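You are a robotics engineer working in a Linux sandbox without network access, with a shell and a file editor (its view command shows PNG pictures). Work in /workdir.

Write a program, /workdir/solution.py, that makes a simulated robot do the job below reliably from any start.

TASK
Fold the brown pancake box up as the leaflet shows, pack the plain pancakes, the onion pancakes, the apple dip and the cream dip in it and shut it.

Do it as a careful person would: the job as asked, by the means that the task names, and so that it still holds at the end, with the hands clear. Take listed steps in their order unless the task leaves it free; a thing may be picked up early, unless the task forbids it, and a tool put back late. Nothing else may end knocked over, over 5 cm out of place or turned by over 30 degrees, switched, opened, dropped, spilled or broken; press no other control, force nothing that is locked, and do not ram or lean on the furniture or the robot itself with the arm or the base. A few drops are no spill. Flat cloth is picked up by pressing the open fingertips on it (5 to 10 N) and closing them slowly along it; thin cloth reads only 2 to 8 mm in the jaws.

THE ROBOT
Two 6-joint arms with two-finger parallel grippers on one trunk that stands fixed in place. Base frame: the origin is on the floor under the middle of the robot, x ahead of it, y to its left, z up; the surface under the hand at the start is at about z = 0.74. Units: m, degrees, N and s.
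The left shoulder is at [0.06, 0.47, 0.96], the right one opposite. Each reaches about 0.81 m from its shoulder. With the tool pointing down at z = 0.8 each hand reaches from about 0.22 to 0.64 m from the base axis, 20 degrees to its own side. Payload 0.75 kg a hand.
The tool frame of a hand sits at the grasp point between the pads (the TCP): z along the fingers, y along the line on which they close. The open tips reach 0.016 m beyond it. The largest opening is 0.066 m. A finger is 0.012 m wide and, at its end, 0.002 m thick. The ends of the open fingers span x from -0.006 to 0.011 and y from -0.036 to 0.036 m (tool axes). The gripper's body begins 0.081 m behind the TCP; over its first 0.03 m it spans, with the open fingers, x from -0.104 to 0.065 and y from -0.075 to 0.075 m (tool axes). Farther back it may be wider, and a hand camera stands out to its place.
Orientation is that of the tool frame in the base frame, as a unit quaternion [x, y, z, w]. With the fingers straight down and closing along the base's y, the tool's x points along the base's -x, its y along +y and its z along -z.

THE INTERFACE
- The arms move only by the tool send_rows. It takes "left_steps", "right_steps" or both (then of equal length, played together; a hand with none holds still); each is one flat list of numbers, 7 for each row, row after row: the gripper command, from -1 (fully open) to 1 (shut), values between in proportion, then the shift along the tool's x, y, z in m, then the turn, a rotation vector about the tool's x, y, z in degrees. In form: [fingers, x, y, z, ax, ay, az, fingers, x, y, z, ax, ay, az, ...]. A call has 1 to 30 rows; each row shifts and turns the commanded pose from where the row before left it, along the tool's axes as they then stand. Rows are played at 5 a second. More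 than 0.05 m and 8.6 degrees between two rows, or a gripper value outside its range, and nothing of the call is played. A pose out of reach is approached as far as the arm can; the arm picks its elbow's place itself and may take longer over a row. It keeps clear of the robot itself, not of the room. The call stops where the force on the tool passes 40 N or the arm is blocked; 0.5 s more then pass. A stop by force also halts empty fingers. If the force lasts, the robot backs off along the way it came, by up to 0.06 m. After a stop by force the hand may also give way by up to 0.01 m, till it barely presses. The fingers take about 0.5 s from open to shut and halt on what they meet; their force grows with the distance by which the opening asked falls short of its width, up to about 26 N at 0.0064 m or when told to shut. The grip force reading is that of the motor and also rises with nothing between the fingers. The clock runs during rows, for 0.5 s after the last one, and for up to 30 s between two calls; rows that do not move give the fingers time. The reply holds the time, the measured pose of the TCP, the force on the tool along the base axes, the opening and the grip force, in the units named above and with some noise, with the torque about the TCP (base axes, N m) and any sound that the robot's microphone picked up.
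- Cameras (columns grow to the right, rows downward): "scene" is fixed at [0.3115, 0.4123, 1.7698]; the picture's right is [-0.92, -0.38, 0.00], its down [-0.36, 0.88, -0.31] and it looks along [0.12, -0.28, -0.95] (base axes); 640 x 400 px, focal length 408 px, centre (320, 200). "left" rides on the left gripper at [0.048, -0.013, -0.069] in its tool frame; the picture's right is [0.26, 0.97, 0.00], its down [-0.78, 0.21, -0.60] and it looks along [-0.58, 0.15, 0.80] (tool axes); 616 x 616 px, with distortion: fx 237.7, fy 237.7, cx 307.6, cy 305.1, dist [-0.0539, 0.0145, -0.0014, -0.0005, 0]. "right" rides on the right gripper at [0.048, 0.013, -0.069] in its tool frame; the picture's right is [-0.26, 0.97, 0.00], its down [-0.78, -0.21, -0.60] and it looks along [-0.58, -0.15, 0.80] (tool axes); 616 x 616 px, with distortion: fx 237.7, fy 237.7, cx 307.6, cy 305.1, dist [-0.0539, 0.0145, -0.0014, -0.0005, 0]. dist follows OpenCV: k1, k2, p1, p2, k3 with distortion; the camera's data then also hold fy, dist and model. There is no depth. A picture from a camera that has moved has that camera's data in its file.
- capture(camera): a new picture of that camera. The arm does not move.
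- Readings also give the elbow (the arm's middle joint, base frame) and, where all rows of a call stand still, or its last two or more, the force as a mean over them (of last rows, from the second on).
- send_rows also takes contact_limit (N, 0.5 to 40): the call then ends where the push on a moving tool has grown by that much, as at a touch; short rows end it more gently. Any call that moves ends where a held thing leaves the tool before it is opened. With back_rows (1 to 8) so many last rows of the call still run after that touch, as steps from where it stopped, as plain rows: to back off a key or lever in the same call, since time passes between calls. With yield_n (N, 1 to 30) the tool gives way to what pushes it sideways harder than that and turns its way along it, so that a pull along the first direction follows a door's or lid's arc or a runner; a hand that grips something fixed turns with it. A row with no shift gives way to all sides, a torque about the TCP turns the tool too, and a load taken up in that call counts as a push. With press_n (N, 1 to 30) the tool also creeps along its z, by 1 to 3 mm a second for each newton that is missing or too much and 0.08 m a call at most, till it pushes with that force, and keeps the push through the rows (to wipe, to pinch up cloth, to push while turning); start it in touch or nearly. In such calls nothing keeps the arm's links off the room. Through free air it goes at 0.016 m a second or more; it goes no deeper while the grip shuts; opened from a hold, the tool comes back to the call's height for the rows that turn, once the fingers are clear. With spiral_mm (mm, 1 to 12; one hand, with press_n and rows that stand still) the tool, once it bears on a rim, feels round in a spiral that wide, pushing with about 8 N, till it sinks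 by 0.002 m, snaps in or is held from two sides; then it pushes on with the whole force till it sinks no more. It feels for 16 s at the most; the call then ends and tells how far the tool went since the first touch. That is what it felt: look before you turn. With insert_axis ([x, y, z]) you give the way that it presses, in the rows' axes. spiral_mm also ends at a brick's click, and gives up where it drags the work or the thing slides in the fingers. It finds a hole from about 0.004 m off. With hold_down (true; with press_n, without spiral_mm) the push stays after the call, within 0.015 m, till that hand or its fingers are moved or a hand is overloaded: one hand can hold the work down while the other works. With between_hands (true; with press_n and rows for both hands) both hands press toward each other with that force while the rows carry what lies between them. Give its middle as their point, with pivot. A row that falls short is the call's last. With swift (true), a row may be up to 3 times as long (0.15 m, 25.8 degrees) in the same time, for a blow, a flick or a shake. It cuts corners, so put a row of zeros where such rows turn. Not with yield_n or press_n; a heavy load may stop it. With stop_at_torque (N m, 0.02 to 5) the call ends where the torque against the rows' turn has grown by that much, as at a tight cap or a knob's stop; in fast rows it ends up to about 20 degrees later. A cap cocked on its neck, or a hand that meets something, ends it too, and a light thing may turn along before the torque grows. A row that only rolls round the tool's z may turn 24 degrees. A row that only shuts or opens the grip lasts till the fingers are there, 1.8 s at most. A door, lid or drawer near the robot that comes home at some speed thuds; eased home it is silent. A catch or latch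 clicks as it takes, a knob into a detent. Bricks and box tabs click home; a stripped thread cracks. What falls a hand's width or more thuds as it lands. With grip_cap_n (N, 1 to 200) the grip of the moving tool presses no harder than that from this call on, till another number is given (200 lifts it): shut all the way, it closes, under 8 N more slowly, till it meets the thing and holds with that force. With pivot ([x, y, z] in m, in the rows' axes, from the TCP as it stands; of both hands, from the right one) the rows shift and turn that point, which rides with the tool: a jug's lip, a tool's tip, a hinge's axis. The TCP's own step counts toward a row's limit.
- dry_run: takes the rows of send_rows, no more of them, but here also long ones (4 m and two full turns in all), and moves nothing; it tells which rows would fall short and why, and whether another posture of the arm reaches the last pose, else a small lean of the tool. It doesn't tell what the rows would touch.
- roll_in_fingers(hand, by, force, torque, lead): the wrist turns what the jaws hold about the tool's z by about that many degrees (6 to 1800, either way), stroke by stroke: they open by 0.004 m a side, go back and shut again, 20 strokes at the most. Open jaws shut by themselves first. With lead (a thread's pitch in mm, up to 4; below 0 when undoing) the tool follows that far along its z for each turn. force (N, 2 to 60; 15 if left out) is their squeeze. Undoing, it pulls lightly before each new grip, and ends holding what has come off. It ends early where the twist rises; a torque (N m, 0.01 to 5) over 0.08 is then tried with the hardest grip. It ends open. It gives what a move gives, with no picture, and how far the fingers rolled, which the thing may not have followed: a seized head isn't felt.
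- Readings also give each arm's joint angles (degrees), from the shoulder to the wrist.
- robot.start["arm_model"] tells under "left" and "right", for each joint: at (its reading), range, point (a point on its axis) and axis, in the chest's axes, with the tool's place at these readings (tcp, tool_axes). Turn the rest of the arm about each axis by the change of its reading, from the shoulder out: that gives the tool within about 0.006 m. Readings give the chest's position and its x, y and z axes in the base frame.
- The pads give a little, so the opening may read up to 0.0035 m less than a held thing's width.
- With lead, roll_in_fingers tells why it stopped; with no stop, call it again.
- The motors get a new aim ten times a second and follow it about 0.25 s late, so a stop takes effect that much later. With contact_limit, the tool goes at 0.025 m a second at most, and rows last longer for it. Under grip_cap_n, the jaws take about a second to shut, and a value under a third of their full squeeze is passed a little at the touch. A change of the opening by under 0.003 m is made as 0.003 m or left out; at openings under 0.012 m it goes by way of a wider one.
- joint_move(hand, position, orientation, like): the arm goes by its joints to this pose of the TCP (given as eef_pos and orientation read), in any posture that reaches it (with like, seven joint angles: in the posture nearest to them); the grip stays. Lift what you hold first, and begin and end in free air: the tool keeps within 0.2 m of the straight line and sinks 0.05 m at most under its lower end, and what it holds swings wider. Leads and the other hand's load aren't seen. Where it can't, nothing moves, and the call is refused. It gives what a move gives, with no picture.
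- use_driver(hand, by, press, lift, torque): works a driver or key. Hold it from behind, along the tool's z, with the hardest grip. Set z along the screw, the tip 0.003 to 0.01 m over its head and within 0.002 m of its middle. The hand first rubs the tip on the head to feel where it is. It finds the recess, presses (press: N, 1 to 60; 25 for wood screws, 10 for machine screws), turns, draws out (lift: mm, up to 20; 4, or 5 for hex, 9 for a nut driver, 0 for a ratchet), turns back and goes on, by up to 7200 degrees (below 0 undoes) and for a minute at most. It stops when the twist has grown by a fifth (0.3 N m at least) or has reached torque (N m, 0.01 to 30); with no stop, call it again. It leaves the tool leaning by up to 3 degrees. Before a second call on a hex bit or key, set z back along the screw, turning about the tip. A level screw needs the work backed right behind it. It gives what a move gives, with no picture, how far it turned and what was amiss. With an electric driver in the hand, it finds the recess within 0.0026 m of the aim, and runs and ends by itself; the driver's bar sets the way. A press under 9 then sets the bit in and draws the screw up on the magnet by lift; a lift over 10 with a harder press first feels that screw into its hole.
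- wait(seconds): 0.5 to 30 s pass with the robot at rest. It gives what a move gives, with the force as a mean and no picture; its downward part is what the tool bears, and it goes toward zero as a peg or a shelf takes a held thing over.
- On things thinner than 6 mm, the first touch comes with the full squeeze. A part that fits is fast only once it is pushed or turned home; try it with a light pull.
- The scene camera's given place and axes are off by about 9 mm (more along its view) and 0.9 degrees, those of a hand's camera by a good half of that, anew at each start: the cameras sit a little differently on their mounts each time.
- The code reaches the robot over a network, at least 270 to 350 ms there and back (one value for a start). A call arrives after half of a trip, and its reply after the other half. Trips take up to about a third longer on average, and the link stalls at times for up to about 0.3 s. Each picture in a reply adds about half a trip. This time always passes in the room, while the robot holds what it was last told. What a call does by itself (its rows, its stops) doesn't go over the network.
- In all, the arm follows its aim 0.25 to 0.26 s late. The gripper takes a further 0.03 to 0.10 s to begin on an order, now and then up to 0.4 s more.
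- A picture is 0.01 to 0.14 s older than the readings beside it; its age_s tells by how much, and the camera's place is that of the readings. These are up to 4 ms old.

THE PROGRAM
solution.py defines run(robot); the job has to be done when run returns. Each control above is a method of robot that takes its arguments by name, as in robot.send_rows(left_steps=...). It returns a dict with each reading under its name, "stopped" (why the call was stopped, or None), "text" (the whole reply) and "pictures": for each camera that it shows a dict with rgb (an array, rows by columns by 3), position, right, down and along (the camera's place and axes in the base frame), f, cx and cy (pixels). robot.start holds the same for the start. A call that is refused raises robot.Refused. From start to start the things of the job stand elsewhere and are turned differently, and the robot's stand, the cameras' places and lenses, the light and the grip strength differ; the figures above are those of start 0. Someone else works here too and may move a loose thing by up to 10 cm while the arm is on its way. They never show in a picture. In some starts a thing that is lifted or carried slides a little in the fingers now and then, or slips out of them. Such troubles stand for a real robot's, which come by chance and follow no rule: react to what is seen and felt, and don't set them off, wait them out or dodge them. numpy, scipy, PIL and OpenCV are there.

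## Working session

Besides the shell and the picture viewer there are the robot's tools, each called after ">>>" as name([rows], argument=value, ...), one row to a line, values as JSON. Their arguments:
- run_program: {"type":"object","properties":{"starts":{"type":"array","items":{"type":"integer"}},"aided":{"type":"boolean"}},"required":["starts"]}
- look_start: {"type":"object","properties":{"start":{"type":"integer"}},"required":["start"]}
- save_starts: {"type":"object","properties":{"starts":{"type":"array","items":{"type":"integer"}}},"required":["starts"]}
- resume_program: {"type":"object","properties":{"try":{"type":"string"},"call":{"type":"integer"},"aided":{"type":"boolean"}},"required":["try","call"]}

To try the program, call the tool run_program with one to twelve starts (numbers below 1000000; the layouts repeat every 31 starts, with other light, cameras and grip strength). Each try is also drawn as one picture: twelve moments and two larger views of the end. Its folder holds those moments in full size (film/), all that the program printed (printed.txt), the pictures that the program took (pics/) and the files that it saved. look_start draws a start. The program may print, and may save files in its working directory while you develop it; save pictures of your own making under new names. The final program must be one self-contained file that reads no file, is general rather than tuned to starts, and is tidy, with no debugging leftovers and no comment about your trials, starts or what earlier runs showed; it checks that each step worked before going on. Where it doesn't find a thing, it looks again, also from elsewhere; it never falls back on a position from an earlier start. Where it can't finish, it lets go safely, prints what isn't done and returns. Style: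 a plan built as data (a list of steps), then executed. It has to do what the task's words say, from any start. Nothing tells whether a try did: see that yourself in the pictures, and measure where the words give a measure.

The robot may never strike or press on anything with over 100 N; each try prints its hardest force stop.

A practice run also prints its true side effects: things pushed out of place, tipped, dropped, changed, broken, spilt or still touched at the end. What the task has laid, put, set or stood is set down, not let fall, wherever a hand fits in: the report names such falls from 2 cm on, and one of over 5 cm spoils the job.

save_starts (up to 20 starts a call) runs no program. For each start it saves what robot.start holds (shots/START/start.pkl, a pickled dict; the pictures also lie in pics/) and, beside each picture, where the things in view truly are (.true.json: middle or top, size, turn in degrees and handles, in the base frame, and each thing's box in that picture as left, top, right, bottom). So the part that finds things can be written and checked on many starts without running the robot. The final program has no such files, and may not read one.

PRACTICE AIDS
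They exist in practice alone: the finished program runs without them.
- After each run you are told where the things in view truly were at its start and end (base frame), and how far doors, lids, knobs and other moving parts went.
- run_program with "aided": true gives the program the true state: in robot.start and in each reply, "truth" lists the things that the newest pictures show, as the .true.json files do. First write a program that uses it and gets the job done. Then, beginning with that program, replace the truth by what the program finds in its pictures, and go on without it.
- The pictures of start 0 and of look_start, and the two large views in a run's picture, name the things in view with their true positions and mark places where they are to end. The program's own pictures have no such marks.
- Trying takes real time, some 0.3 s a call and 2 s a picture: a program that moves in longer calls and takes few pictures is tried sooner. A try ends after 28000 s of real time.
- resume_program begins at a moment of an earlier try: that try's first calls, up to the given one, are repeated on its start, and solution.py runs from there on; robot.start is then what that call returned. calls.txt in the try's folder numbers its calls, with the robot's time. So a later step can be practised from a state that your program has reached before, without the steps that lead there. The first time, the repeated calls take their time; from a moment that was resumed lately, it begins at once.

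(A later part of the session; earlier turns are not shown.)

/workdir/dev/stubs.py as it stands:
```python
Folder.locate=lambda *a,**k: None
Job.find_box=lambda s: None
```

```bash
cd /workdir; cat src/c_box.py src/d_see.py
```

```text
# ---------------------------------------------------------------- the box

# Box axes: x along the long side, y toward the lid, z up; mm, from the middle of the floor, on the table.
CARD = 3.0
WALL_CREASE, EAR_CREASE, SIDE_CREASE, RIM_CREASE, INNER_CREASE = 69.0, 100.0, 103.3, 166.3, 173.2
LID_CREASE, WING_CREASE, TUCK_CREASE = 131.7, 92.5, 266.3
WALL_EDGE, EAR_EDGE, INNER_EDGE, WING_EDGE, TUCK_EDGE = 131.0, 165.2, 235.0, 146.8, 324.0
SIDES = {"left": -1, "right": 1}


def both_sides(half):
    return half + [(-x, y) for x, y in reversed(half)]


def blank_panels():
    """Each panel's parent, the way from its crease to its far edge, its crease's distance and its flat outline."""
    panels = {
        "floor": (None, None, 0, both_sides([(SIDE_CREASE, -69), (SIDE_CREASE, 69)])),
        "front wall": ("floor", (0, -1), WALL_CREASE,
                       both_sides([(2, -121), (8, -124.5), (11, -131), (100, -131), (100, -69)])),
        "back wall": ("floor", (0, 1), WALL_CREASE, both_sides([(100, 69), (100, LID_CREASE)])),
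        "lid": ("back wall", (0, 1), LID_CREASE, both_sides([(92.5, LID_CREASE), (92.5, TUCK_CREASE)])),
        "tuck": ("lid", (0, 1), TUCK_CREASE,
                 both_sides([(88.3, TUCK_CREASE), (88.3, 304), (83.5, 315.5), (75, 322), (65, TUCK_EDGE)])),
    }
    ear = [(100, 71), (162, 71), (165.2, 75), (165.2, 114), (140.5, 126.6), (100, 129.7)]
    inner = [(173.2, 66), (235, 63), (235, 50), (237.7, 47), (237.7, 25), (235, 22)]
    wing = [(92.5, 133), (99, 134.8), (111, 141), (122, 150.5), (134, 167), (146.8, 190), (146.8, 241.3), (92.5, 260.5)]
    for side, s in SIDES.items():
        for name, parent, crease, outline in [
            ("front ear", "front wall", EAR_CREASE, [(x, -y) for x, y in ear]),
            ("back ear", "back wall", EAR_CREASE, ear),
            ("outer", "floor", SIDE_CREASE, [(103.3, -69), (166.3, -69), (166.3, 69), (103.3, 69)]),
            ("rim", side + " outer", RIM_CREASE, [(166.3, -66), (173.2, -66), (173.2, 66), (166.3, 66)]),
            ("inner", side + " rim", INNER_CREASE, inner + [(x, -y) for x, y in reversed(inner)]),
            ("wing", "lid", WING_CREASE, wing),
        ]:
            panels[f"{side} {name}"] = (parent, (s, 0), crease, [(s * x, y) for x, y in outline])
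    return panels


PANELS = blank_panels()


class Box:
    """Where the box stands and how far each panel is folded. With mirror -1 its right end is called the left one."""

    def __init__(self, x, y, yaw, folds=None, mirror=1):
        self.x, self.y, self.yaw, self.mirror = x, y, yaw, mirror
        self.folds = dict(folds or dict.fromkeys(PANELS, 0.0))

    def but(self, folds=(), **changes):
        return Box(**{**vars(self), **changes, "folds": {**self.folds, **dict(folds)}})

    def mirrored(self):
        other = {"left": "right", "right": "left"}
        folds = {" ".join(other.get(word, word) for word in name.split()): fold for name, fold in self.folds.items()}
        return self.but(folds, mirror=-self.mirror)

    @property
    def axes(self):
        return turn(UP, self.yaw) * [self.mirror, 1, 1]

    def at(self, x, y, z=0.0):
        return np.array([self.x, self.y, TABLE]) + self.axes @ [x, y, z] * MM

    def shifted(self, x, y):
        return self.but(x=self.at(x, y)[0], y=self.at(x, y)[1])

    def local(self, point):
        return (np.asarray(point) - self.at(0, 0)) @ self.axes / MM

    def pointing(self, *angles, **more):
        return self.axes @ pointing(*angles, **more)

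    def placing(self, name):
        """The turn and shift that take a panel's flat coordinates, in m, to the base frame."""
        parent, outward, crease, _ = PANELS[name]
        if parent is None:
            return self.axes, self.at(0, 0)
        R, t = self.placing(parent)
        hinge = np.array([*np.multiply(outward, crease), CARD / 2]) * MM
        fold = turn(np.cross([*outward, 0], UP), self.folds[name])
        return R @ fold, t + R @ (hinge - fold @ hinge)

    def on(self, name, x, y, z=CARD / 2):
        R, t = self.placing(name)
        return R @ [x, y, z] * MM + t

    def carry(self, name, pose):
        """A pose given in a panel's flat coordinates, as it lies with the panel folded."""
        R, t = self.placing(name)
        return pose.but(place=R @ pose.place + t, axes=R @ pose.axes)

    def toward(self, other, step=8.0, degrees=4.0):
        """States on the way to another, this one left out."""
        angles = [other.yaw - self.yaw] + [other.folds[name] - self.folds[name] for name in PANELS]
        n = max(1, int(np.ceil(max(np.hypot(other.x - self.x, other.y - self.y) / (step * MM),
                                   np.abs(angles).max() / degrees))))
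        return [Box(self.x + (other.x - self.x) * k, self.y + (other.y - self.y) * k, self.yaw + angles[0] * k,
                    {name: self.folds[name] + angle * k for name, angle in zip(PANELS, angles[1:])}, self.mirror)
                for k in np.arange(1, n + 1) / n]

    def outline(self, name, z=CARD / 2):
        R, t = self.placing(name)
        flat = np.array(PANELS[name][3], float)
        return np.c_[flat, np.full(len(flat), z)] * MM @ R.T + t


# ---------------------------------------------------------------- seeing

def camera_pose(picture):
    axes = orthonormal(np.column_stack([picture["right"], picture["down"], picture["along"]]))
    return np.array(picture["position"], float), axes


class View:
    """A picture with its camera; q holds the joint angles of the arm that carries it."""

    def __init__(self, picture, q=None):
        self.q = q
        self.place, self.axes = camera_pose(picture)
        self.focal = np.array([picture["f"], picture.get("fy", picture["f"])])
        self.centre = np.array([picture["cx"], picture["cy"]])
        self.lens = np.array(picture.get("dist", np.zeros(5)), float)
        self.rgb = cv2.GaussianBlur(picture["rgb"].astype(np.float32), (0, 0), 0.7)
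        self.light = self.rgb.mean(2)
        self.redness = (self.rgb[..., 0] - self.rgb[..., 1]) / (3 * self.light + 10)

    def carried(self, chain, mount):
        p, R = chain.pose(self.q)
        self.place, self.axes = p + R @ mount[0], R @ mount[1]
        return self

    def project(self, points):
        local = (np.asarray(points) - self.place) @ self.axes
        x, y = np.moveaxis(local[..., :2] / np.maximum(local[..., 2:], 1e-3), -1, 0)
        k1, k2, p1, p2, k3 = self.lens
        r2 = np.minimum(x * x + y * y, 4.0)
        radial = 1 + r2 * (k1 + r2 * (k2 + r2 * k3))
        u, v = x * radial + 2 * p1 * x * y + p2 * (r2 + 2 * x * x), y * radial + p1 * (r2 + 2 * y * y) + 2 * p2 * x * y
        return np.clip(np.stack([u, v], -1) * self.focal + self.centre, -1e5, 1e5)

    def sample(self, image, pixels, outside=np.nan):
        return map_coordinates(image, [pixels[..., 1], pixels[..., 0]], order=1, cval=outside)


def edge_samples(name, spacing=5.0):
    """Points along a panel's outline, with the outward normal at each (flat coordinates, mm)."""
    corners = np.array(PANELS[name][3], float)
    following = np.roll(corners, -1, 0)
    sense = np.sign((corners[:, 0] * following[:, 1] - corners[:, 1] * following[:, 0]).sum())
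    points, normals = [], []
    for a, b in zip(corners, following):
        n = int(np.linalg.norm(b - a) / spacing)
        for k in range(n):
            points.append([*(a + (b - a) * (k + 0.5) / n), CARD / 2])
            normals.append([*(sense * unit(b - a)[::-1] * [1, -1]), 0])
    return np.array(points), np.array(normals)


SAMPLES = {name: edge_samples(name) for name in PANELS}


def silhouette(view, box):
    """The box's outline as it should show: panel names, flat points (m), pixels and outward directions."""
    covered = np.zeros(view.light.shape, np.uint8)
    found = []
    for name, (points, normals) in SAMPLES.items():
        R, t = box.placing(name)
        world = points * MM @ R.T + t
        ahead = (world - view.place) @ view.axes[:, 2] > 0.02
        if not ahead.any():
            continue
        points, normals, world = points[ahead], normals[ahead], world[ahead]
        pixels = view.project(world)
        cv2.fillPoly(covered, [np.round(pixels).astype(np.int32)], 1)
        along = view.project(world + np.cross(UP, normals) * MM @ R.T) - pixels
        out = along[:, ::-1] * [1, -1] / (np.linalg.norm(along, axis=1, keepdims=True) + 1e-9)
        out *= np.sign(((view.project(world + normals * MM @ R.T) - pixels) * out).sum(1))[:, None]
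        face = np.sign(((view.project(world + R[:, 2] * MM) - pixels) * out).sum(1))
        flat = (points + np.outer(face, UP) * CARD / 2) * MM
        found.append((np.full(len(flat), name), flat, view.project(flat @ R.T + t), out))
    names, flat, pixels, out = (np.concatenate(part) for part in zip(*found))
    free = np.all([view.sample(covered, pixels + out * d, 1) == 0 for d in (2.5, 6)], 0)
    return names[free], flat[free], pixels[free], out[free]


class Edges:
    """Where brown card gives way to the green table, near the outline that a box should have."""

    def __init__(self, view, box, reach):
        names, flat, pixels, out = silhouette(view, box)
        offsets = np.arange(-reach - 4, reach + 4.1, 0.5)
        lines = pixels[:, None] + out[:, None] * offsets[:, None]
        red, light = view.sample(view.redness, lines), view.sample(view.light, lines, 0)
        inner, outer = (red[:, :-16] + red[:, 3:-13]) / 2, (red[:, 13:-3] + red[:, 16:]) / 2
        before, after, middle = red[:, 8:-8], red[:, 9:-7], (inner + outer) / 2
        lit = np.minimum(light[:, :-16], light[:, 16:]) > 45
        step = lit & (inner - outer > 0.06) & (inner - outer < 0.19) & (before > middle) & (after <= middle)
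        distance = np.where(step, offsets[8:-8] + 0.5 * (before - middle) / np.where(step, before - after, 1), np.inf)
        nearest = distance[np.arange(len(distance)), np.abs(distance).argmin(1)] if len(distance) else np.zeros(0)
        hit = np.isfinite(nearest)
        self.view, self.expected = view, names
        self.names, self.flat, self.out = names[hit], flat[hit], out[hit]
        self.pixels = pixels[hit] + self.out * nearest[hit, None]
        self.groups = {name: self.names == name for name in set(self.names)}

    def misfit(self, box):
        world = np.zeros_like(self.flat)
        for name, group in self.groups.items():
            R, t = box.placing(name)
            world[group] = self.flat[group] @ R.T + t
        return ((self.view.project(world) - self.pixels) * self.out).sum(1)


def fit_outline(views, model, spread, reaches):
    """Fit values, each about as large as its spread, for which model(values) gives the box that the views show."""
    spread = np.array(spread, float)
    x = np.zeros(len(spread))
    for reach in reaches:
        box = model(x * spread)
        edges = [Edges(view, box, reach) for view in views]
        width = max(reach / 6, 0.7)

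        def residuals(x):
            box = model(x * spread)
            r = np.concatenate([e.misfit(box) for e in edges]) / width
            return np.r_[0.5 * np.sign(r) * np.sqrt(np.log1p(r * r)), x]

        result = least_squares(residuals, x, method="lm", max_nfev=12 * (len(x) + 1), xtol=1e-3, ftol=1e-4)
        x = result.x
    box = model(x * spread)
    good = np.concatenate([e.names[np.abs(e.misfit(box)) < 1.5] for e in edges])
    doubt = np.sqrt(np.diag(np.linalg.inv(result.jac.T @ result.jac))) * spread
    return x * spread, doubt, good


def find_blank(view):
    """A rough place of the flat blank, and the share of its outline that shows there."""
    cell, corner, half = 0.004, np.array([-0.25, -0.55]), 90
    grid = np.stack(np.meshgrid(*[np.arange(n) * cell + c for n, c in zip((330, 390), corner)], indexing="ij"), -1)
    pixels = view.project(np.dstack([grid, np.full(grid.shape[:2], TABLE)]))
    red, light = view.sample(view.redness, pixels, 0), view.sample(view.light, pixels, 0)
    work = (np.abs(grid - [0.42, 0.2]) < [0.2, 0.42]).all(2)
    lit = light > 0.6 * np.percentile(light[work], 70)
    level = np.percentile(red[work & lit], 15)
    kind = (lit * np.select([red < level + 0.06, red < level + 0.21], [-1.0, 1.0])).astype(np.float32)
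    best = (-np.inf, None)
    for yaw in range(-180, 180, 2):
        shape = np.zeros((2 * half + 1, 2 * half + 1), np.uint8)
        for name in PANELS:
            corners = Box(0, 0, yaw).outline(name)[:, 1::-1] / cell + half
            cv2.fillPoly(shape, [np.round(corners).astype(np.int32)], 1)
        ring = np.ones((7, 7), np.uint8)
        band = 2.0 * shape - cv2.erode(shape, ring) - cv2.dilate(shape, ring)
        score = cv2.matchTemplate(kind, band.astype(np.float32), cv2.TM_CCORR) / np.abs(band).sum()
        i = np.unravel_index(score.argmax(), score.shape)
        if score[i] > best[0]:
            best = (score[i], Box(*(corner + (np.array(i) + half) * cell), yaw))
    return best[1], best[0]


def calibrate(arm, views, box):
    """Fit the arm's joint offsets, its height and its camera's mount, and the flat blank's place, to pictures."""
    def model(x):
        arm.chain = arm.told.corrected(x[:6], UP * x[6] * MM)
        arm.mount = (arm.told_mount[0] + x[7:10] * MM, from_rotvec(x[10:13]) @ arm.told_mount[1])
        for view in views:
            view.carried(arm.chain, arm.mount)
        return box.but(x=box.x + x[13] * MM, y=box.y + x[14] * MM, yaw=box.yaw + x[15])

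    spread = [0.7, 0.7, 0.7, 3, 3, 3, 4, 4, 4, 4, 0.5, 0.5, 0.5, 20, 20, 4]
    x, doubt, good = fit_outline(views, model, spread, (40, 30, 20, 12, 6, 3, 3))
    return model(x), x, doubt, good
```

```bash
cd /workdir; cat src/e_job.py src/f_fold.py; cat ex/h.py ex/i.py ex/j.py
```

```text
# ---------------------------------------------------------------- the job

REST = {"left": Pose([0.30, 0.56, 0.96], pointing(0, 90, -90), FULL_GAP),
        "right": Pose([0.33, -0.25, 0.99], pointing(0, 90, -90), FULL_GAP)}

# Where each hand looks at the flat blank from: shift (m), height (m), azimuth, dip and roll.
LOOKS = {"left": [(-0.06, 0.0, 0.20, 0, 90, -90), (0.02, -0.10, 0.15, 70, 90, -90), (0.03, 0.0, 0.13, 30, 55, 90),
                  (0.10, 0.08, 0.17, -150, 90, -90), (0.02, 0.14, 0.15, -80, 90, -90), (0.0, 0.05, 0.12, -90, 50, 180),
                  (0.03, 0.0, 0.13, -80, 55, 90), (0.0, 0.04, 0.13, 150, 70, 90)],
         "right": [(0.0, -0.02, 0.20, 90, 90, -90), (0.05, -0.05, 0.16, 135, 90, -90), (0.0, 0.06, 0.22, 20, 55, 135),
                   (-0.04, -0.02, 0.15, 50, 90, -90), (0.05, 0.08, 0.12, 100, 40, 0), (0.0, 0.10, 0.15, 90, 40, 90)]}


class Job:
    def __init__(self, robot):
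        self.robot = robot
        self.left, self.right = Arm(robot, "left"), Arm(robot, "right")
        self.left.partner, self.right.partner = self.right, self.left
        self.box = None

    def scene(self):
        return View(self.robot.capture(camera="scene")["pictures"]["scene"])

    def survey(self, arm, centre):
        """Look at the blank from all sides, to learn the arm's errors and the blank's place as this arm finds it."""
        poses = [Pose([centre[0] + x, centre[1] + y, TABLE + height], pointing(*angles), FULL_GAP)
                 for x, y, height, *angles in LOOKS[arm.name]]
        arm.anchor(poses[0])
        views = []
        for pose in poses:
            arm.travel(pose, rest=2)
            views.append(arm.look())
        rough, share = find_blank(views[0])
        box, x, doubt, good = calibrate(arm, views, rough)
        print(arm.name, "share", share, "x", x, "\n doubt", doubt, len(good), "box", box.x, box.y, box.yaw)
        arm.settle(FULL_GAP, arm.aim)
        return box

    def find_box(self):
        rough, share = find_blank(View(self.robot.start["pictures"]["scene"]))
        self.box = self.survey(self.left, (np.clip(rough.x, 0.36, 0.42), rough.y))
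        self.left.travel(REST["left"])
        seen = self.survey(self.right, (0.36, 0.0))
        twist = self.box.yaw - seen.yaw
        foot = self.right.chain.points[0]
        shift = self.box.at(0, 0) - foot - turn(UP, twist) @ (seen.at(0, 0) - foot)
        self.right.chain = self.right.chain.corrected(np.eye(6)[0] * twist * self.right.chain.axes[0, 2], shift)
        self.right.settle(FULL_GAP, self.right.aim)
        print("twist", twist, "shift", shift * 1e3)
        self.right.travel(REST["right"])


# ---------------------------------------------------------------- folding

BENCH = Box(0.405, 0.29, -82)  # where the box is worked on
PAD = np.array([2.5, 0.0, 6.0]) * MM


def sprung(angle):
    """Where a crease comes to rest after it has been bent so far."""
    return 0.572 * max(angle - 12.6, 0)


def flat(x, y, z=0.0):
    return np.array([x, y, z]) * MM


def aloft(pose, height=115):
    return pose.but(shift=UP * max(TABLE + height * MM - pose.place[2], 0))


def prying(box, panel, edge, slope, azimuth, dip, gap, depth=13):
    """The lower finger under a panel: its pad at the panel's edge, or its tip on the face once that is steeper."""
    inset = depth * (slope > dip)
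    spot = np.array(edge) - np.multiply(PANELS[panel][1], inset)
    return Pose(box.on(panel, *spot, 0), box.pointing(azimuth, dip), gap, fingertip(-1, gap) - flat(0, 0, depth - inset))


class Folder(Job):
    def steer(self, way, **options):
        """Lead the left hand through pairs of the box's state and the hand's pose."""
        self.left.move(*[pose for _, pose in way], **options)
        self.box = way[-1][0]

    def lead(self, panel, grasp, *states, lift=0):
        """Take the box through these states by a panel that the left hand holds."""
        way = [(self.box, None)]
        for state in states:
            way += [(box, box.carry(panel, grasp).but(shift=UP * lift * MM)) for box in way[-1][0].toward(state)]
        self.steer(way[1:])

    def approach(self, pose, run_up, ahead=0):
        """Bring the left hand to a pose from above the walls, the last part along its fingers."""
        above = aloft(pose.backed(run_up))
        self.left.travel(above.but(shift=self.box.axes @ flat(0, -ahead)))
        self.left.move(above, pose.backed(run_up), pose, step=14)

    def retreat(self, run_up):
        back = self.left.goal.backed(run_up)
        self.left.move(back, aloft(back), step=16)

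    def locate(self, *panels, views=None, spread=8):
        """Look where the box stands and how far these panels are folded."""
        old = self.box

        def model(x):
            return old.but({p: old.folds[p] + a for p, a in zip(panels, x[3:])},
                           x=old.x + x[0] * MM, y=old.y + x[1] * MM, yaw=old.yaw + x[2])

        x, doubt, good = fit_outline(views or [self.left.look()], model, [spread, spread, spread / 2] + [8] * len(panels),
                                     (30, 20, 12, 6, 3))
        self.box = model(x)
        print("locate", x, doubt, len(good), {p: round(self.box.folds[p]) for p in panels})

    def pinch_up(self, panel, edge, azimuth, side, gap, force, angle=52):
        """Raise a flat flap between one fingertip at its edge and one pressed down at its crease."""
        arm, inward, shove = self.left, heading(azimuth), 3
        level = np.degrees((CARD - 0.3) / gap)

        def grasp(depth, height, tilt, push=0):
            axes = turn(np.cross(inward, UP), tilt) @ frame(-UP, inward * side)
            return Pose(flat(*edge, height) + inward * depth * MM, axes, gap, fingertip(-side, gap), -UP * push)

        def pose(*values):
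            return self.box.carry("floor", grasp(*values))

        arm.travel(pose(-8, 50, 8))
        arm.move(pose(-8, 3, 8), step=10)
        arm.move(pose(-6, 0, 8), pose(shove, 0, 8), pose(shove, 0, level), pose(shove, 0, level, 1.7 * force),
                 step=2.5, rest=1)
        arm.grip(0, rows=5, cap=force)
        self.box = self.box.shifted(*inward[:2] * shove)
        say("pinched")
        shut = grasp(0, 0, level, 1.7 * force).but(gap=0)
        self.lead(panel, shut, self.box.but({panel: angle}))
        say("raised")
        self.lead(panel, shut, self.box.but({panel: sprung(angle) + 4}))
        say("eased")
        arm.play([(arm.goal.but(gap=FULL_GAP, push=-UP * 5), arm.q_goal)] * 3, grip_cap_n=200)
        arm.move(arm.goal.backed(20).but(shift=UP * 0.005), arm.goal.backed(20).but(shift=UP * 0.06), step=12)
        say("off")

    def raise_back_wall(self):
        arm, ear = self.left, "left back ear"
        self.spot = flat(-136, 106, CARD / 2)
        grasp = self.ear_grasp
        self.pinch_up(ear, (-EAR_EDGE, 94), 0, -1, 60, 6)
        slant = np.clip(self.box.yaw + 125, 0, 40)
        arm.travel(self.box.but({ear: 42}).carry(ear, grasp(slant, 40)).backed(50).but(shift=UP * 0.04))
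        self.locate(ear)
        around = self.box.but({ear: 42}).carry(ear, grasp(slant, 36))
        arm.move(around.backed(50), around, step=10)
        say("around")
        arm.grip(0, rows=4)
        self.box = self.box.but({ear: 41})
        self.locate(ear)
        x, y, z = self.box.local(arm.point(PAD))
        self.spot = flat(-EAR_CREASE - np.hypot(x + EAR_CREASE, z - CARD / 2), y, CARD / 2)
        say(f"gripped {self.spot * 1e3}")
        far = max(self.box.outline(name)[:, 0].max() for name in PANELS)
        turned = self.box.but({ear: 42}, y=BENCH.y, yaw=BENCH.yaw)
        turned.x = min(BENCH.x, turned.x + far - turned.outline("tuck")[:, 0].max())
        self.lead(ear, grasp(slant), turned, lift=2)
        if slant < 40:
            arm.grip(12)
            arm.move(turned.carry(ear, grasp(40, 12)))
            arm.grip(0)
        say("turned")
        for wall, angle in [(10, 40), (25, 27), (45, 7), (62, 0)]:
            self.lead(ear, grasp(40), turned.but({"back wall": wall, ear: angle}), lift=4)
            say(f"{wall} {angle}")
        self.lead(ear, grasp(40), self.box.but(x=BENCH.x), lift=4)
        self.hold()
        mark("upright")
        self.lead(ear, grasp(40), *[self.box.but({"back wall": w, ear: e}) for w, e in [(110, 0), (128, -6), (110, 0), (72, 4)]], lift=2)
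        say("eased")
        arm.grip(30)
        back = arm.goal.backed(60)
        arm.move(back, aloft(back.but(shift=self.box.axes @ flat(0, -100))))
        say("released")

    def ear_grasp(self, slant, gap=0):
        return Pose(self.spot, pointing(-slant, 0), gap, PAD)

    def hold(self):
        """Press the flat right end of the box down with the right hand."""
        pose = Pose(self.box.at(205, -22, CARD), self.box.pointing(165, 58, 90), 60, TIP - flat(5, 0))
        self.right.travel(pose.backed(60).but(shift=UP * 0.06))
        self.right.move(pose.but(shift=UP * 0.005))
        self.right.move(pose, pose.but(push=-UP * 14), step=2.5, rest=1)
        say("hold", self.right)

    def unhold(self):
        pose = self.right.goal.but(push=(0, 0, 0))
        self.right.move(pose, pose.but(shift=UP * 0.02), step=7)
        self.right.move(pose.backed(60).but(shift=UP * 0.06))

    def stroke(self, panel, pose_at, *folds, step=4):
        """Push a panel through these folds; pose_at gives the hand's pose for each state of the box."""
        boxes = [self.box.but({panel: fold}) for a, b in zip(folds, folds[1:]) for fold in sweep(a, b, step)]
        self.steer([(box, pose_at(box)) for box in boxes])

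    def behind_wall(self, wall):
        """Where the fingertip has to be to push a long wall inward, for each state of the box."""
        def front(box):
            fold = box.folds[wall]
            return prying(box, wall, (55, -WALL_EDGE), fold, 90, ramp(fold, [30, 60, 90, 130], [76, 80, 85, 72]), 44)

        def back(box):
            fold = box.folds[wall]
            axes = box.pointing(ramp(fold, [95, 122], [-12, -25]), ramp(fold, [95, 122, 134], [25, 55, 68]))
            spot = ramp(fold, [120, 134], [-135, -78]), ramp(fold, [120, 134], [212, 123])
            return Pose(box.on(wall, *spot, ramp(fold, [95, 122], [-9, -3])), axes, 0)

        return {"front wall": front, "back wall": back}[wall]

    def push_wall(self, wall, start, end, force=0):
        pose_at = self.behind_wall(wall)
        if wall == "front wall":
            self.approach(pose_at(self.box.but({wall: start})).but(shift=self.box.axes @ flat(0, -8)), 0)
        else:
            self.approach(pose_at(self.box.but({wall: start})), 110)
        say("behind")
        self.stroke(wall, pose_at, start, end, step=3)
        if force:
            self.left.move(self.left.goal.but(push=-UP * force), rest=3)
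        say("bent")
        self.stroke(wall, pose_at, end, 92)
        self.stroke(wall, pose_at, 92, 74, step=2)
        say("eased")
        self.box = self.box.but({wall: 86})
        self.retreat(30 if wall == "front wall" else 110)

    def swing_ear(self, end, most=160):
        ear, s = f"left {end} ear", {"front": -1, "back": 1}[end]

        def pose_at(box):
            fold = box.folds[ear]
            azimuth, dip = (ramp(fold, [0, 150], ends) for ends in {"front": [(-5, -22), (64, 58)], "back": [(-10, 38), (43, 60)]}[end])
            away = ramp(fold, [0, 50], [12, 4])
            return Pose(box.on(ear, -150, s * 85, -away), box.pointing(azimuth, dip), 0)

        start = -22
        self.approach(pose_at(self.box.but({ear: start})), 70, 80 * (end == 'back'))
        say("behind")
        self.stroke(ear, pose_at, start, most, step=5)
        self.left.grip(0)
        say("swung")
        self.stroke(ear, pose_at, most, 75, step=4)
        say("eased")
        self.box = self.box.but({ear: 91})
        self.retreat(70)
def look(j,*p):
    j.left.travel(Pose(j.box.at(-110,-90,160),j.box.pointing(60,80,0),66),rest=1); j.locate(*p)
def fork(j,bx,bz,dip,gap,y=-20,lean=10):
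    return Pose(j.box.at(bx,y,bz),j.box.pointing(0,dip,180,lean),gap,fingertip(-1,gap))
def arc(c,r,a): return (c[0]-r*cos(a),c[1]+r*sin(a))
def side(j):
    L=j.left; O=(-103.3,1.5)
    j.approach(fork(j,-245,10,42,0),30)
    L.move(fork(j,-224,13,42,0),step=6)
    L.move(*[fork(j,*arc(O,ramp(a,[6,15,30],[121,114,106]),a),ramp(a,[50,94],[42,34]),0) for a in sweep(6,94,4)]); say('raised')
    for bx,bz,dip in [(-80,100,28),(-69,93,20),(-64,83,16),(-63,77,16)]:
        L.move(fork(j,bx,bz,dip,0),step=4,rest=1); say(f'over {bx} {bz}')
    mark('over')
    for bx,bz,f in [(-62,75,8),(-61,74,14),(-60,72,20)]:
        L.move(fork(j,bx,bz,16,0).but(push=-UP*f),step=3,rest=1); say(f'iron {bx} {bz} {f}')
    L.move(fork(j,-59,76,16,0),fork(j,-75,90,16,0),fork(j,-120,100,20,0),step=5); say('off')
    L.move(fork(j,-150,115,28,66),step=10); say('open'); mark('ironed')
    for ax,az,dip,gap in [(-145,38,30,66),(-125,42,35,66),(-112,45,45,62),(-105.5,45,55,55),(-105.5,40,68,47),(-105.5,36,78,41),(-105.5,33,85,34),(-105.5,30,90,26),(-105.5,28,90,18),(-105.5,26,90,10)]:
        L.move(fork(j,ax+gap*sin(dip),az+gap*cos(dip),dip,gap),step=5,rest=1); say(f'roll {ax} {az} {gap}')
    L.grip(0); say('squeezed'); L.look(); mark('squeezed')
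    L.grip(30); say('open'); j.retreat(60); say('off')
def main(j):
    j.swing_ear('back'); j.swing_ear('front'); mark('swung')
    j.push_wall('back wall',72,93); look(j,'front wall','back wall','left inner'); j.push_wall('front wall',72,93)
    mark('ears'); side(j)
def fork(j,bx,bz,dip,gap=None,y=-20,lean=10):
    if gap is None: gap=min(66,(bx+105.3)/sin(dip) if dip<90 else (bx+105.3)*sin(dip)+(bz-65)*cos(dip))
    return Pose(j.box.at(bx,y,bz),j.box.pointing(0,dip,180,lean),gap,fingertip(-1,gap))
def main(j):
    L=j.left; j.box=j.box.shifted(3,3)
    L.move(fork(j,-112,95,30,66),fork(j,-87,96,35,66),fork(j,-66,88,45,63),step=6); say('in')
    for p in [(-57,75,58),(-53,60,74),(-57,43,90),(-66,31,101),(-76,25,108)]:
        L.move(fork(j,*p),step=4); say(f'roll {p}')
    mark('rolled')
    for p in [(-83,27.3,108),(-89,29.2,108),(-95,31.2,108)]:
        L.move(fork(j,*p),step=2,rest=1); say(f'close {p}')
    L.grip(0,rows=4,cap=10); say('squeezed'); mark('squeezed')
    for k in range(3):
        L.move(L.goal.but(shift=-UP*0.002,push=-UP*5*(k+1)),step=1,rest=1); say(f'down {k}')
    L.look(); mark('down')
    L.grip(0,rows=3); say('hard')
    L.move(L.goal.but(shift=-UP*0.003,push=-UP*20),step=1,rest=1); say('down')
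    L.move(L.goal.but(push=(0,0,0),gap=26),step=1,rest=1); say('open')
    L.grip(40); say('open'); j.retreat(60); say('off')
def main(j):
    L=j.left
    P=Pose(j.box.at(-97,-15,70),j.box.pointing(0,90,-90),44)
    L.travel(P.backed(45)); L.move(P,step=10,rest=1); say('above')
    for f in (5,10,15,20,25,30):
        L.move(P.but(shift=-UP*0.003,push=-UP*f),step=2,rest=2); say(f'press {f}')
    L.move(P.backed(45),step=10); say('off'); L.look(); say('look')
    j.left.travel(Pose(j.box.at(-20,-30,140),j.box.pointing(150,70,0),66),rest=1); L.look()
```

```bash
cd /workdir; cat dev/harness.py; echo ------; cat dev/mock.py; echo ------; cat dev/design.py; echo -----; cat dev/load.py; echo ----; cat dev/geom.py; ls ex dev runs
```

```text
# ======== dev harness
import pickle,base64,zlib,re as _re
np.set_printoptions(precision=2,suppress=True,linewidth=220)
class Logged:
    def __init__(s,robot,base):
        s._r=robot; s.start=robot.start; s.Refused=robot.Refused; s.log=[('start',{},robot.start)]; s.n=base; s.T={}; s.seen=[]; s.clock=robot.start.get('clock',0); s.upd(robot.start)
    def upd(s,r):
        s.clock=r.get('clock',s.clock)
        if 'truth' in r: s.seen=[]
        for t in r.get('truth',[]): n=t['name'].replace('brown pancake box','').strip() or 'box'; s.T[n]=t; s.seen.append(n)
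    def __getattr__(s,name):
        f=getattr(s._r,name)
        def call(**kw):
            r=f(**kw); s.n+=1; s.log.append((name,kw,r)); s.upd(r)
            if r.get('stopped'): print(f'#{s.n} STOP',r['stopped'][:200])
            for l in r.get('text','').splitlines():
                if _re.search('reach|sound|click|heard|thud',l) and name!='capture': print(f'#{s.n} NOTE',l[:200])
            return r
        return call
def plain(o):
    if isinstance(o,Logged): return '@robot'
    if type(o).__name__ in ('Arm','Chain','Pose','Box','Job','Folder','Packer','Tub'): return {'@':type(o).__name__,**{k:plain(v) for k,v in vars(o).items() if k!='partner'}}
    if isinstance(o,dict): return {k:plain(v) for k,v in o.items()}
    if isinstance(o,(list,tuple)): return type(o)(plain(v) for v in o)
    return None if type(o).__name__=='View' else o
def unplain(o,robot):
    if isinstance(o,str) and o=='@robot': return robot
    if isinstance(o,dict) and '@' in o:
        x=object.__new__(TOP() if o['@'] in ('Job','Folder','Packer') else globals()[o['@']]); vars(x).update({k:unplain(v,robot) for k,v in o.items() if k!='@'})
        if o['@']=='Box': vars(x).setdefault('mirror',1)
        if o['@']=='Arm': vars(x).setdefault('unsure',True); vars(x).setdefault('clicks',0)
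        if isinstance(x,Job): x.left.partner,x.right.partner=x.right,x.left
        return x
    if isinstance(o,dict): return {k:unplain(v,robot) for k,v in o.items()}
    if isinstance(o,(list,tuple)): return type(o)(unplain(v,robot) for v in o)
    return o
MARKS={}; J=None
def TOP(): return globals().get('Packer',Folder)
def mark(name): MARKS[name]=(J.robot.n,plain(J)); print(f'== {name} #{J.robot.n} t={J.robot.clock:.0f}',state())
def true_box():
    b=J.robot.T['box']; return Box(*b['centre'][:2],b['yaw'],{n:tf(n) for n in PANELS})
def tf(n):
    n={'tuck':'tuck flap'}.get(n,n).replace('outer','outer wall').replace('inner','inner wall').replace('rim','wall top').replace('wing','lid wing')
    return J.robot.T.get(n,{}).get('now',0.0)
def state():
    r=J.robot
    if 'box' not in r.T or J.box is None: return ''
    W=''
    for w in ('back','front'):
        for n in (f'left {w} ear',f'right {w} ear'):
            if n in r.seen and f'{w} wall' not in r.seen:
                a=np.array(r.T[n]['axis'])@turn(UP,r.T['box']['yaw']); a=a*np.sign(a[2]+1e-9); W+=f"{w[0]}w~{np.degrees(np.arctan2(a[2],a[1]*(1 if w=='back' else -1))):.0f} "; break
    b=r.T['box']; d=(np.array([*b['centre'][:2],0])-J.box.at(0,0))@turn(UP,-82)/MM
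    return f"d({d[0]:.0f},{d[1]:.0f},{(b['yaw']-J.box.yaw+180)%360-180:.0f}) "+(f"tilt{b['tilt']} " if b['tilt'] else '')+W+' '.join(f"{''.join(w[0] for w in n.split())}={r.T[n]['now']:.0f}" for n in r.seen if abs(r.T[n].get('now',0))>1.5)
def say(label,arm=None):
    a=arm or J.left; B=J.box.axes; f=lambda v,k=0: '('+','.join(f'{x:.{k}f}' for x in v)+')'
    print(f"#{J.robot.n} {label} {a.name[0]}{f(J.box.local(a.point(a.goal.at)))} e{f(a.miss@B/MM,1)} F{f(a.force@B)} op{a.opening:.1f} |",state())
def run(robot):
    global J
    base,saved=pickle.loads(zlib.decompress(base64.b64decode(STATE))) if STATE else (0,None)
    robot=Logged(robot,base); J=unplain(saved,robot) if saved else TOP()(robot)
    try: main(J)
    except Trouble as e: print('TROUBLE',e)
    finally: mark('end'); pickle.dump(robot.log,open('log.pkl','wb')); pickle.dump(MARKS,open('marks.pkl','wb'))
------
# mock.py exp.py start | run mark : kinematic dry run with clearance checks (perception stubbed)
import sys,io,contextlib,os
ARGS=sys.argv[1:]
exec(open('/workdir/dev/load.py').read())
class Refused(Exception): pass
class Mock:
    Refused=Refused
    def __init__(s,start):
        s.start=start; s.st={k:v for k,v in start.items() if k!='truth'}; s.st['text']=''; s.ch={h:Chain(start['arm_model'][h],np.array(start['chest position'])) for h in HANDS}
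        s.cmd={h:(np.array(s.st[h+'_eef_pos']),Rotation.from_quat(s.st[h+'_orientation']).as_matrix()) for h in HANDS}
        s.q={h:np.array(s.st[h+'_joint angles'])[MOVING_JOINTS] for h in HANDS}
    def put(s,h,p,R,like=None):
        q,m=s.ch[h].solve(p,R,s.q[h] if like is None else like)
        if m>0.002: print('MOCK: out of reach',h,p,m,q.round(0))
        if like is None and np.abs(q-s.q[h]).max()>22: print('MOCK: joint jump',h,s.q[h].round(0),q.round(0))
        s.q[h]=q; s.cmd[h]=(p,R); a=getattr(J,h); qq=a.q_goal if like is None else q; p,R=s.ch[h].pose(qq)
        s.st[h+'_eef_pos']=list(p); s.st[h+'_orientation']=list(Rotation.from_matrix(R).as_quat()); s.st[h+'_joint angles']=list(np.insert(qq,2,0))
    def send_rows(s,**kw):
        for h in s.ch:
            if h+'_steps' in kw:
                rows=np.reshape(kw[h+'_steps'],(-1,7)); assert len(rows)<=30
                for r in rows:
                    assert np.linalg.norm(r[1:4])<=0.05 and np.linalg.norm(r[4:])<=8.6,r
                    p,R=s.cmd[h]; s.put(h,p+R@r[1:4],R@from_rotvec(r[4:])); s.st[h+'_opening']=max((1-r[0])*0.033,0.0022)
        s.st['clock']+=0.8+0.2*len(rows); return dict(s.st)
    def joint_move(s,hand,position,orientation,like=None):
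        s.put(hand,np.array(position),Rotation.from_quat(orientation).as_matrix(),np.array(like)[MOVING_JOINTS]); return dict(s.st)
    def capture(s,camera): return dict(stopped=None,pictures=s.start['pictures'])
    def wait(s,seconds): return dict(s.st)
from scipy.spatial import cKDTree
LIM=float(os.environ.get('LIM',8)); WAY=None
def check(arm,items):
    worst={}; Q=[]; other=J.right if arm is J.left else J.left; O=cKDTree(arm_cloud(other.chain,other.name,other.q_goal,other.goal.gap)[0])
    for k,(box,gap,q) in enumerate(items):
        Q.append(q); W,tag=arm_cloud(arm.chain,arm.name,q,gap); c={}
        if box is not None:
            for n in PANELS:
                d=panel_dist(box,n,W)
                if not TRAVEL: d[tag=='tip']=99
                i=d.argmin(); c[n]=(d[i],tag[i])
            c.update({k_:v for k_,v in clear(arm.chain,arm.name,q,gap,box,PANELS).items() if k_ not in PANELS})
        d=O.query(W)[0]; c['arm']=(d.min()/MM-15,tag[d.argmin()])
        for n,v in c.items():
            if v[0]<worst.get(n,(LIM,))[0]: worst[n]=(*v,k)
    Q=np.array(Q); L=arm.chain.limits; m=min((Q-L[:,0]).min(),(L[:,1]-Q).min()); q5=np.abs(Q[:,4]).min()
    txt=' '.join(f'{n}:{v[0]:.0f}({v[1]}@{v[2]}/{len(items)})' for n,v in worst.items())+(f' LIMIT {m:.0f} {Q[np.minimum(Q-L[:,0],L[:,1]-Q).min(1).argmin()].round(0)}' if m<8 else '')+(f' Q5 {q5:.0f}' if q5<20 else '')+(f' ELBOW {Q[:,2].min():.0f}' if Q[:,2].min()<35 else '')
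    if txt:
        import traceback; fr=[f for f in traceback.extract_stack() if f.filename=='<string>' and f.name not in ('play','move','travel','steer','lead','check','play2','travel2','steer2','grip','<module>','main')]
        print('  !',arm.name[0],'/'.join(f'{f.name}:{f.lineno}' for f in fr[-2:]),txt)
_play=Arm.play; _steer=Folder.steer
def play2(self,track,**kw):
    if WAY is None: items=[(J.box,p.gap,q) for p,q in track]
    else:
        items=[]; k=0
        for p,q in track:
            items.append((WAY[min(k,len(WAY)-1)][0],p.gap,q))
            if k<len(WAY) and np.allclose(p.tcp,WAY[k][1].tcp,atol=1e-6) and np.allclose(p.axes,WAY[k][1].axes,atol=1e-6): k+=1
    if items: check(self,items)
    return _play(self,track,**kw)
def steer2(self,way,*a,**kw):
    global WAY
    WAY=way
    try: return _steer(self,way,*a,**kw)
    finally: WAY=None
TRAVEL=False; _travel=Arm.travel
def travel2(*a,**k):
    global TRAVEL
    TRAVEL=True
    try: return _travel(*a,**k)
    finally: TRAVEL=False
Arm.travel=travel2; Arm.play=play2; Folder.steer=steer2
exec(open('/workdir/dev/stubs.py').read())
def say(label,arm=None):
    if os.environ.get('V'): a=arm or J.left; print(label,a.q.round(0),J.box.local(a.point()).round(0))
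def mark(name): print('==',name,'calls',J.robot.n,'t %.0f'%J.robot.clock)
exec(open(ARGS[0]).read())
if len(ARGS)==3 and '_' in ARGS[1]:
    job,L=load(ARGS[1],ARGS[2]); n=int(ARGS[1].split('start')[1])%31; s0=pickle.load(open(f'/workdir/shots/{n}/start.pkl','rb')); m=Mock(s0); R_=Logged(m,0); J=job; J.robot=R_
    for h in HANDS:
        a=getattr(J,h); a.robot=R_; m.q[h]=a.q.copy(); m.put(h,*a.aim)
    todo=[None]
else: todo=ARGS[1:]
for n in todo:
    if n is not None:
        n=int(n); print('start',n); R_=Logged(Mock(pickle.load(open(f'/workdir/shots/{n}/start.pkl','rb'))),0); J=TOP()(R_); J.box=STARTS[n]
        for h in HANDS: getattr(J,h).anchor(REST[h])
    try: main(J)
    except Trouble as e:
        import traceback; print('TROUBLE',e,[f'{f.name}:{f.lineno}' for f in traceback.extract_tb(e.__traceback__)][2:])
    mark('end')
------
import glob,pickle,warnings,json,time,sys
warnings.filterwarnings('ignore')
for f in sorted(glob.glob('/workdir/src/[a-x]_*.py')): exec(open(f).read())
exec(open('/workdir/dev/geom.py').read())
np.set_printoptions(precision=3,suppress=True,linewidth=200)
st=pickle.load(open('/workdir/shots/13/start.pkl','rb'))
CH={h:Chain(st['arm_model'][h],np.array(st['chest position'])) for h in HANDS}
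def truth(n,cam='scene'): return {t['name']:t for t in json.load(open(f'/workdir/shots/{n}/pics/000_{cam}.true.json'))['things']}
def true_box(n):
    b=truth(n)['brown pancake box']; return Box(*b['centre'][:2],b['yaw'])
STARTS=[true_box(n) for n in range(20)]
-----
exec(open('/workdir/dev/design.py').read())
STATE=None; exec(open('/workdir/dev/harness.py').read()); np.set_printoptions(precision=3)
def rundir(r): return glob.glob(f'/workdir/runs/{r}*')[0]
def load(r,m='end'):
    d=rundir(r); return unplain(pickle.load(open(d+'/marks.pkl','rb'))[m][1],None),pickle.load(open(d+'/log.pkl','rb'))
def views(job,log,h):
    out=[]; a=getattr(job,h)
    for i,(n,kw,r) in enumerate(log):
        if h+'_eef_pos' in r: a.read(r); last=r
        if n=='capture' and kw['camera']==h:
            class R_:
                def capture(camera): return r
            a.robot=R_; v=a.look(); v.raw=r['pictures'][h]['rgb']; v.opening=a.opening; v.truth=last.get('truth'); v.call=i; out.append(v)
    return out
----
# offline clearance checks (exec after the sources)
def hand_cloud(name,gap):
    P=[];tag=[]
    for s in (-1,1):
        for z in np.r_[np.arange(16,-50,-4.),-50,-65,-80]:
            k=min(1,(16-z)/66); x0,x1=-2.5-26.5*k,7.5+21.5*k; yi=gap/2+4*k; yo=gap/2+1.5+25.5*k
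            for x in np.linspace(x0,x1,3+int(k*4)):
                for y in (yi,yo): P.append((x,s*y,z)); tag.append('tip' if z>-25 else 'finger')
    def block(x,y,z,t):
        for a in sweep(*x,13):
            for b in sweep(*y,13):
                for c in sweep(*z,14): P.append((a,b,c)); tag.append(t)
    block((-25,25),(-75,75),(-108,-81),'rail'); cy=-13 if name=='left' else 13
    block((40,65),(cy-15,cy+15),(-95,-68),'cam'); block((-104,-60),(-25,25),(-150,-100),'d405'); block((-30,30),(-30,30),(-215,-120),'body')
    return np.array(P)*MM,np.array(tag)
_cl={}
def arm_cloud(chain,name,q,gap):
    k=(name,round(gap/2)*2)
    if k not in _cl: _cl[k]=hand_cloud(name,k[1])
    P,tag=_cl[k]; p,R,pts,ax=chain.links(q); W=P@R.T+p
    u=ax[4]; v=np.cross(ax[3],u)
    F=np.array([pts[4]+(pts[2]-pts[4])*t+0.03*(a*u+b*v) for t in np.linspace(0,1,14) for a,b in ((1,0),(-1,0),(0,1),(0,-1))])
    return np.vstack([W,F]),np.r_[tag,['forearm']*len(F)]
def panel_dist(box,name,W):
    R,t=box.placing(name); L=(W-t)@R/MM; poly=np.array(PANELS[name][3],float); a=poly; b=np.roll(poly,-1,0); e=b-a
    ok=(e**2).sum(1)>1e-9; a,b,e=a[ok],b[ok],e[ok]
    d=L[:,None,:2]-a; tt=np.clip((d*e).sum(2)/(e**2).sum(1),0,1); dist=np.linalg.norm(d-tt[...,None]*e,axis=2).min(1)
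    y=L[:,None,1]; cr=((a[:,1]>y)!=(b[:,1]>y))&(L[:,None,0]<a[:,0]+(y-a[:,1])*e[:,0]/np.where(e[:,1]==0,1e-9,e[:,1]))
    dist[cr.sum(1)%2==1]=0
    return np.hypot(dist,np.maximum(np.abs(L[:,2]-1.5)-1.5,0))
def clear(chain,name,q,gap,box,skip=()):
    W,tag=arm_cloud(chain,name,q,gap); out={}
    for n in PANELS:
        d=panel_dist(box,n,W); d[(tag=='tip')&(n in skip)]=999; i=d.argmin(); out[n]=(d[i],tag[i])
    z=np.where(tag=='tip',9,W[:,2]); i=z.argmin(); out['table']=((z[i]-TABLE)/MM,tag[i])
    g=np.maximum(W[:,0]-0.177,W[:,2]-0.85); i=g.argmin(); out['guard']=(g[i]/MM,tag[i])
    e=np.where(W[:,1]<0.48,0.62+(W[:,2]-TABLE)*0.35-W[:,0],9); i=e.argmin(); out['easel']=(e[i]/MM,tag[i])
    return out
def show(chain,name,poses,boxes,bend=1,skip=(),lim=12,labels=None,quiet=False):
    q=None; worst=999; lines=[]; Q=[]
    for i,(p,b) in enumerate(zip(poses,boxes)):
        q,m=chain.posture(p.tcp,p.axes) if q is None else chain.solve(p.tcp,p.axes,q); Q.append(q)
        c=clear(chain,name,q,p.gap,b,skip) if not quiet else {}
        lines.append(f"{labels[i] if labels is not None else i:>5.0f} q {q.round(0).astype(int)} {'MISS %.3f'%m if m>.002 else ''} "+' '.join(f'{k}:{v[0]:.0f}({v[1]})' for k,v in c.items() if v[0]<lim))
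        if m>.002: worst=-99
    Q=np.array(Q); margin=min(worst,(Q-chain.limits[:,0]).min(),(chain.limits[:,1]-Q).min(),np.abs(Q[:,4]).min(),Q[:,2].min()-20)
    if not quiet: print('\n'.join(lines))
    return margin
dev:
cam.py
design.py
flat.py
geom.py
harness.py
load.py
mock.py
mont.py
old
rect.py
stubs.py
t_blank.py
t_loc.py

ex:
a.py
b.py
c.py
cal.py
d.py
e.py
f.py
g.py
h.py
i.py
j.py
lib.py
slide.py

runs:
002_start2
003_start13
004_start13
005_start13
005_start19
006_start13
007_start13
008_start13
009_start13
010_start13
011_start13
012_start13
013_start13
014_start13
015_start13
016_start13
017_start13
018_start13
019_start13
020_start13
020_start9
021_start13
022_start13
023_start13
024_start13
025_start13
026_start13
027_start13
028_start13
029_start13
030_start13
031_start13
032_start13
033_start13
034_start13
035_start13
036_start13
037_start13
038_start13
039_start13
040_start13
041_start13
```

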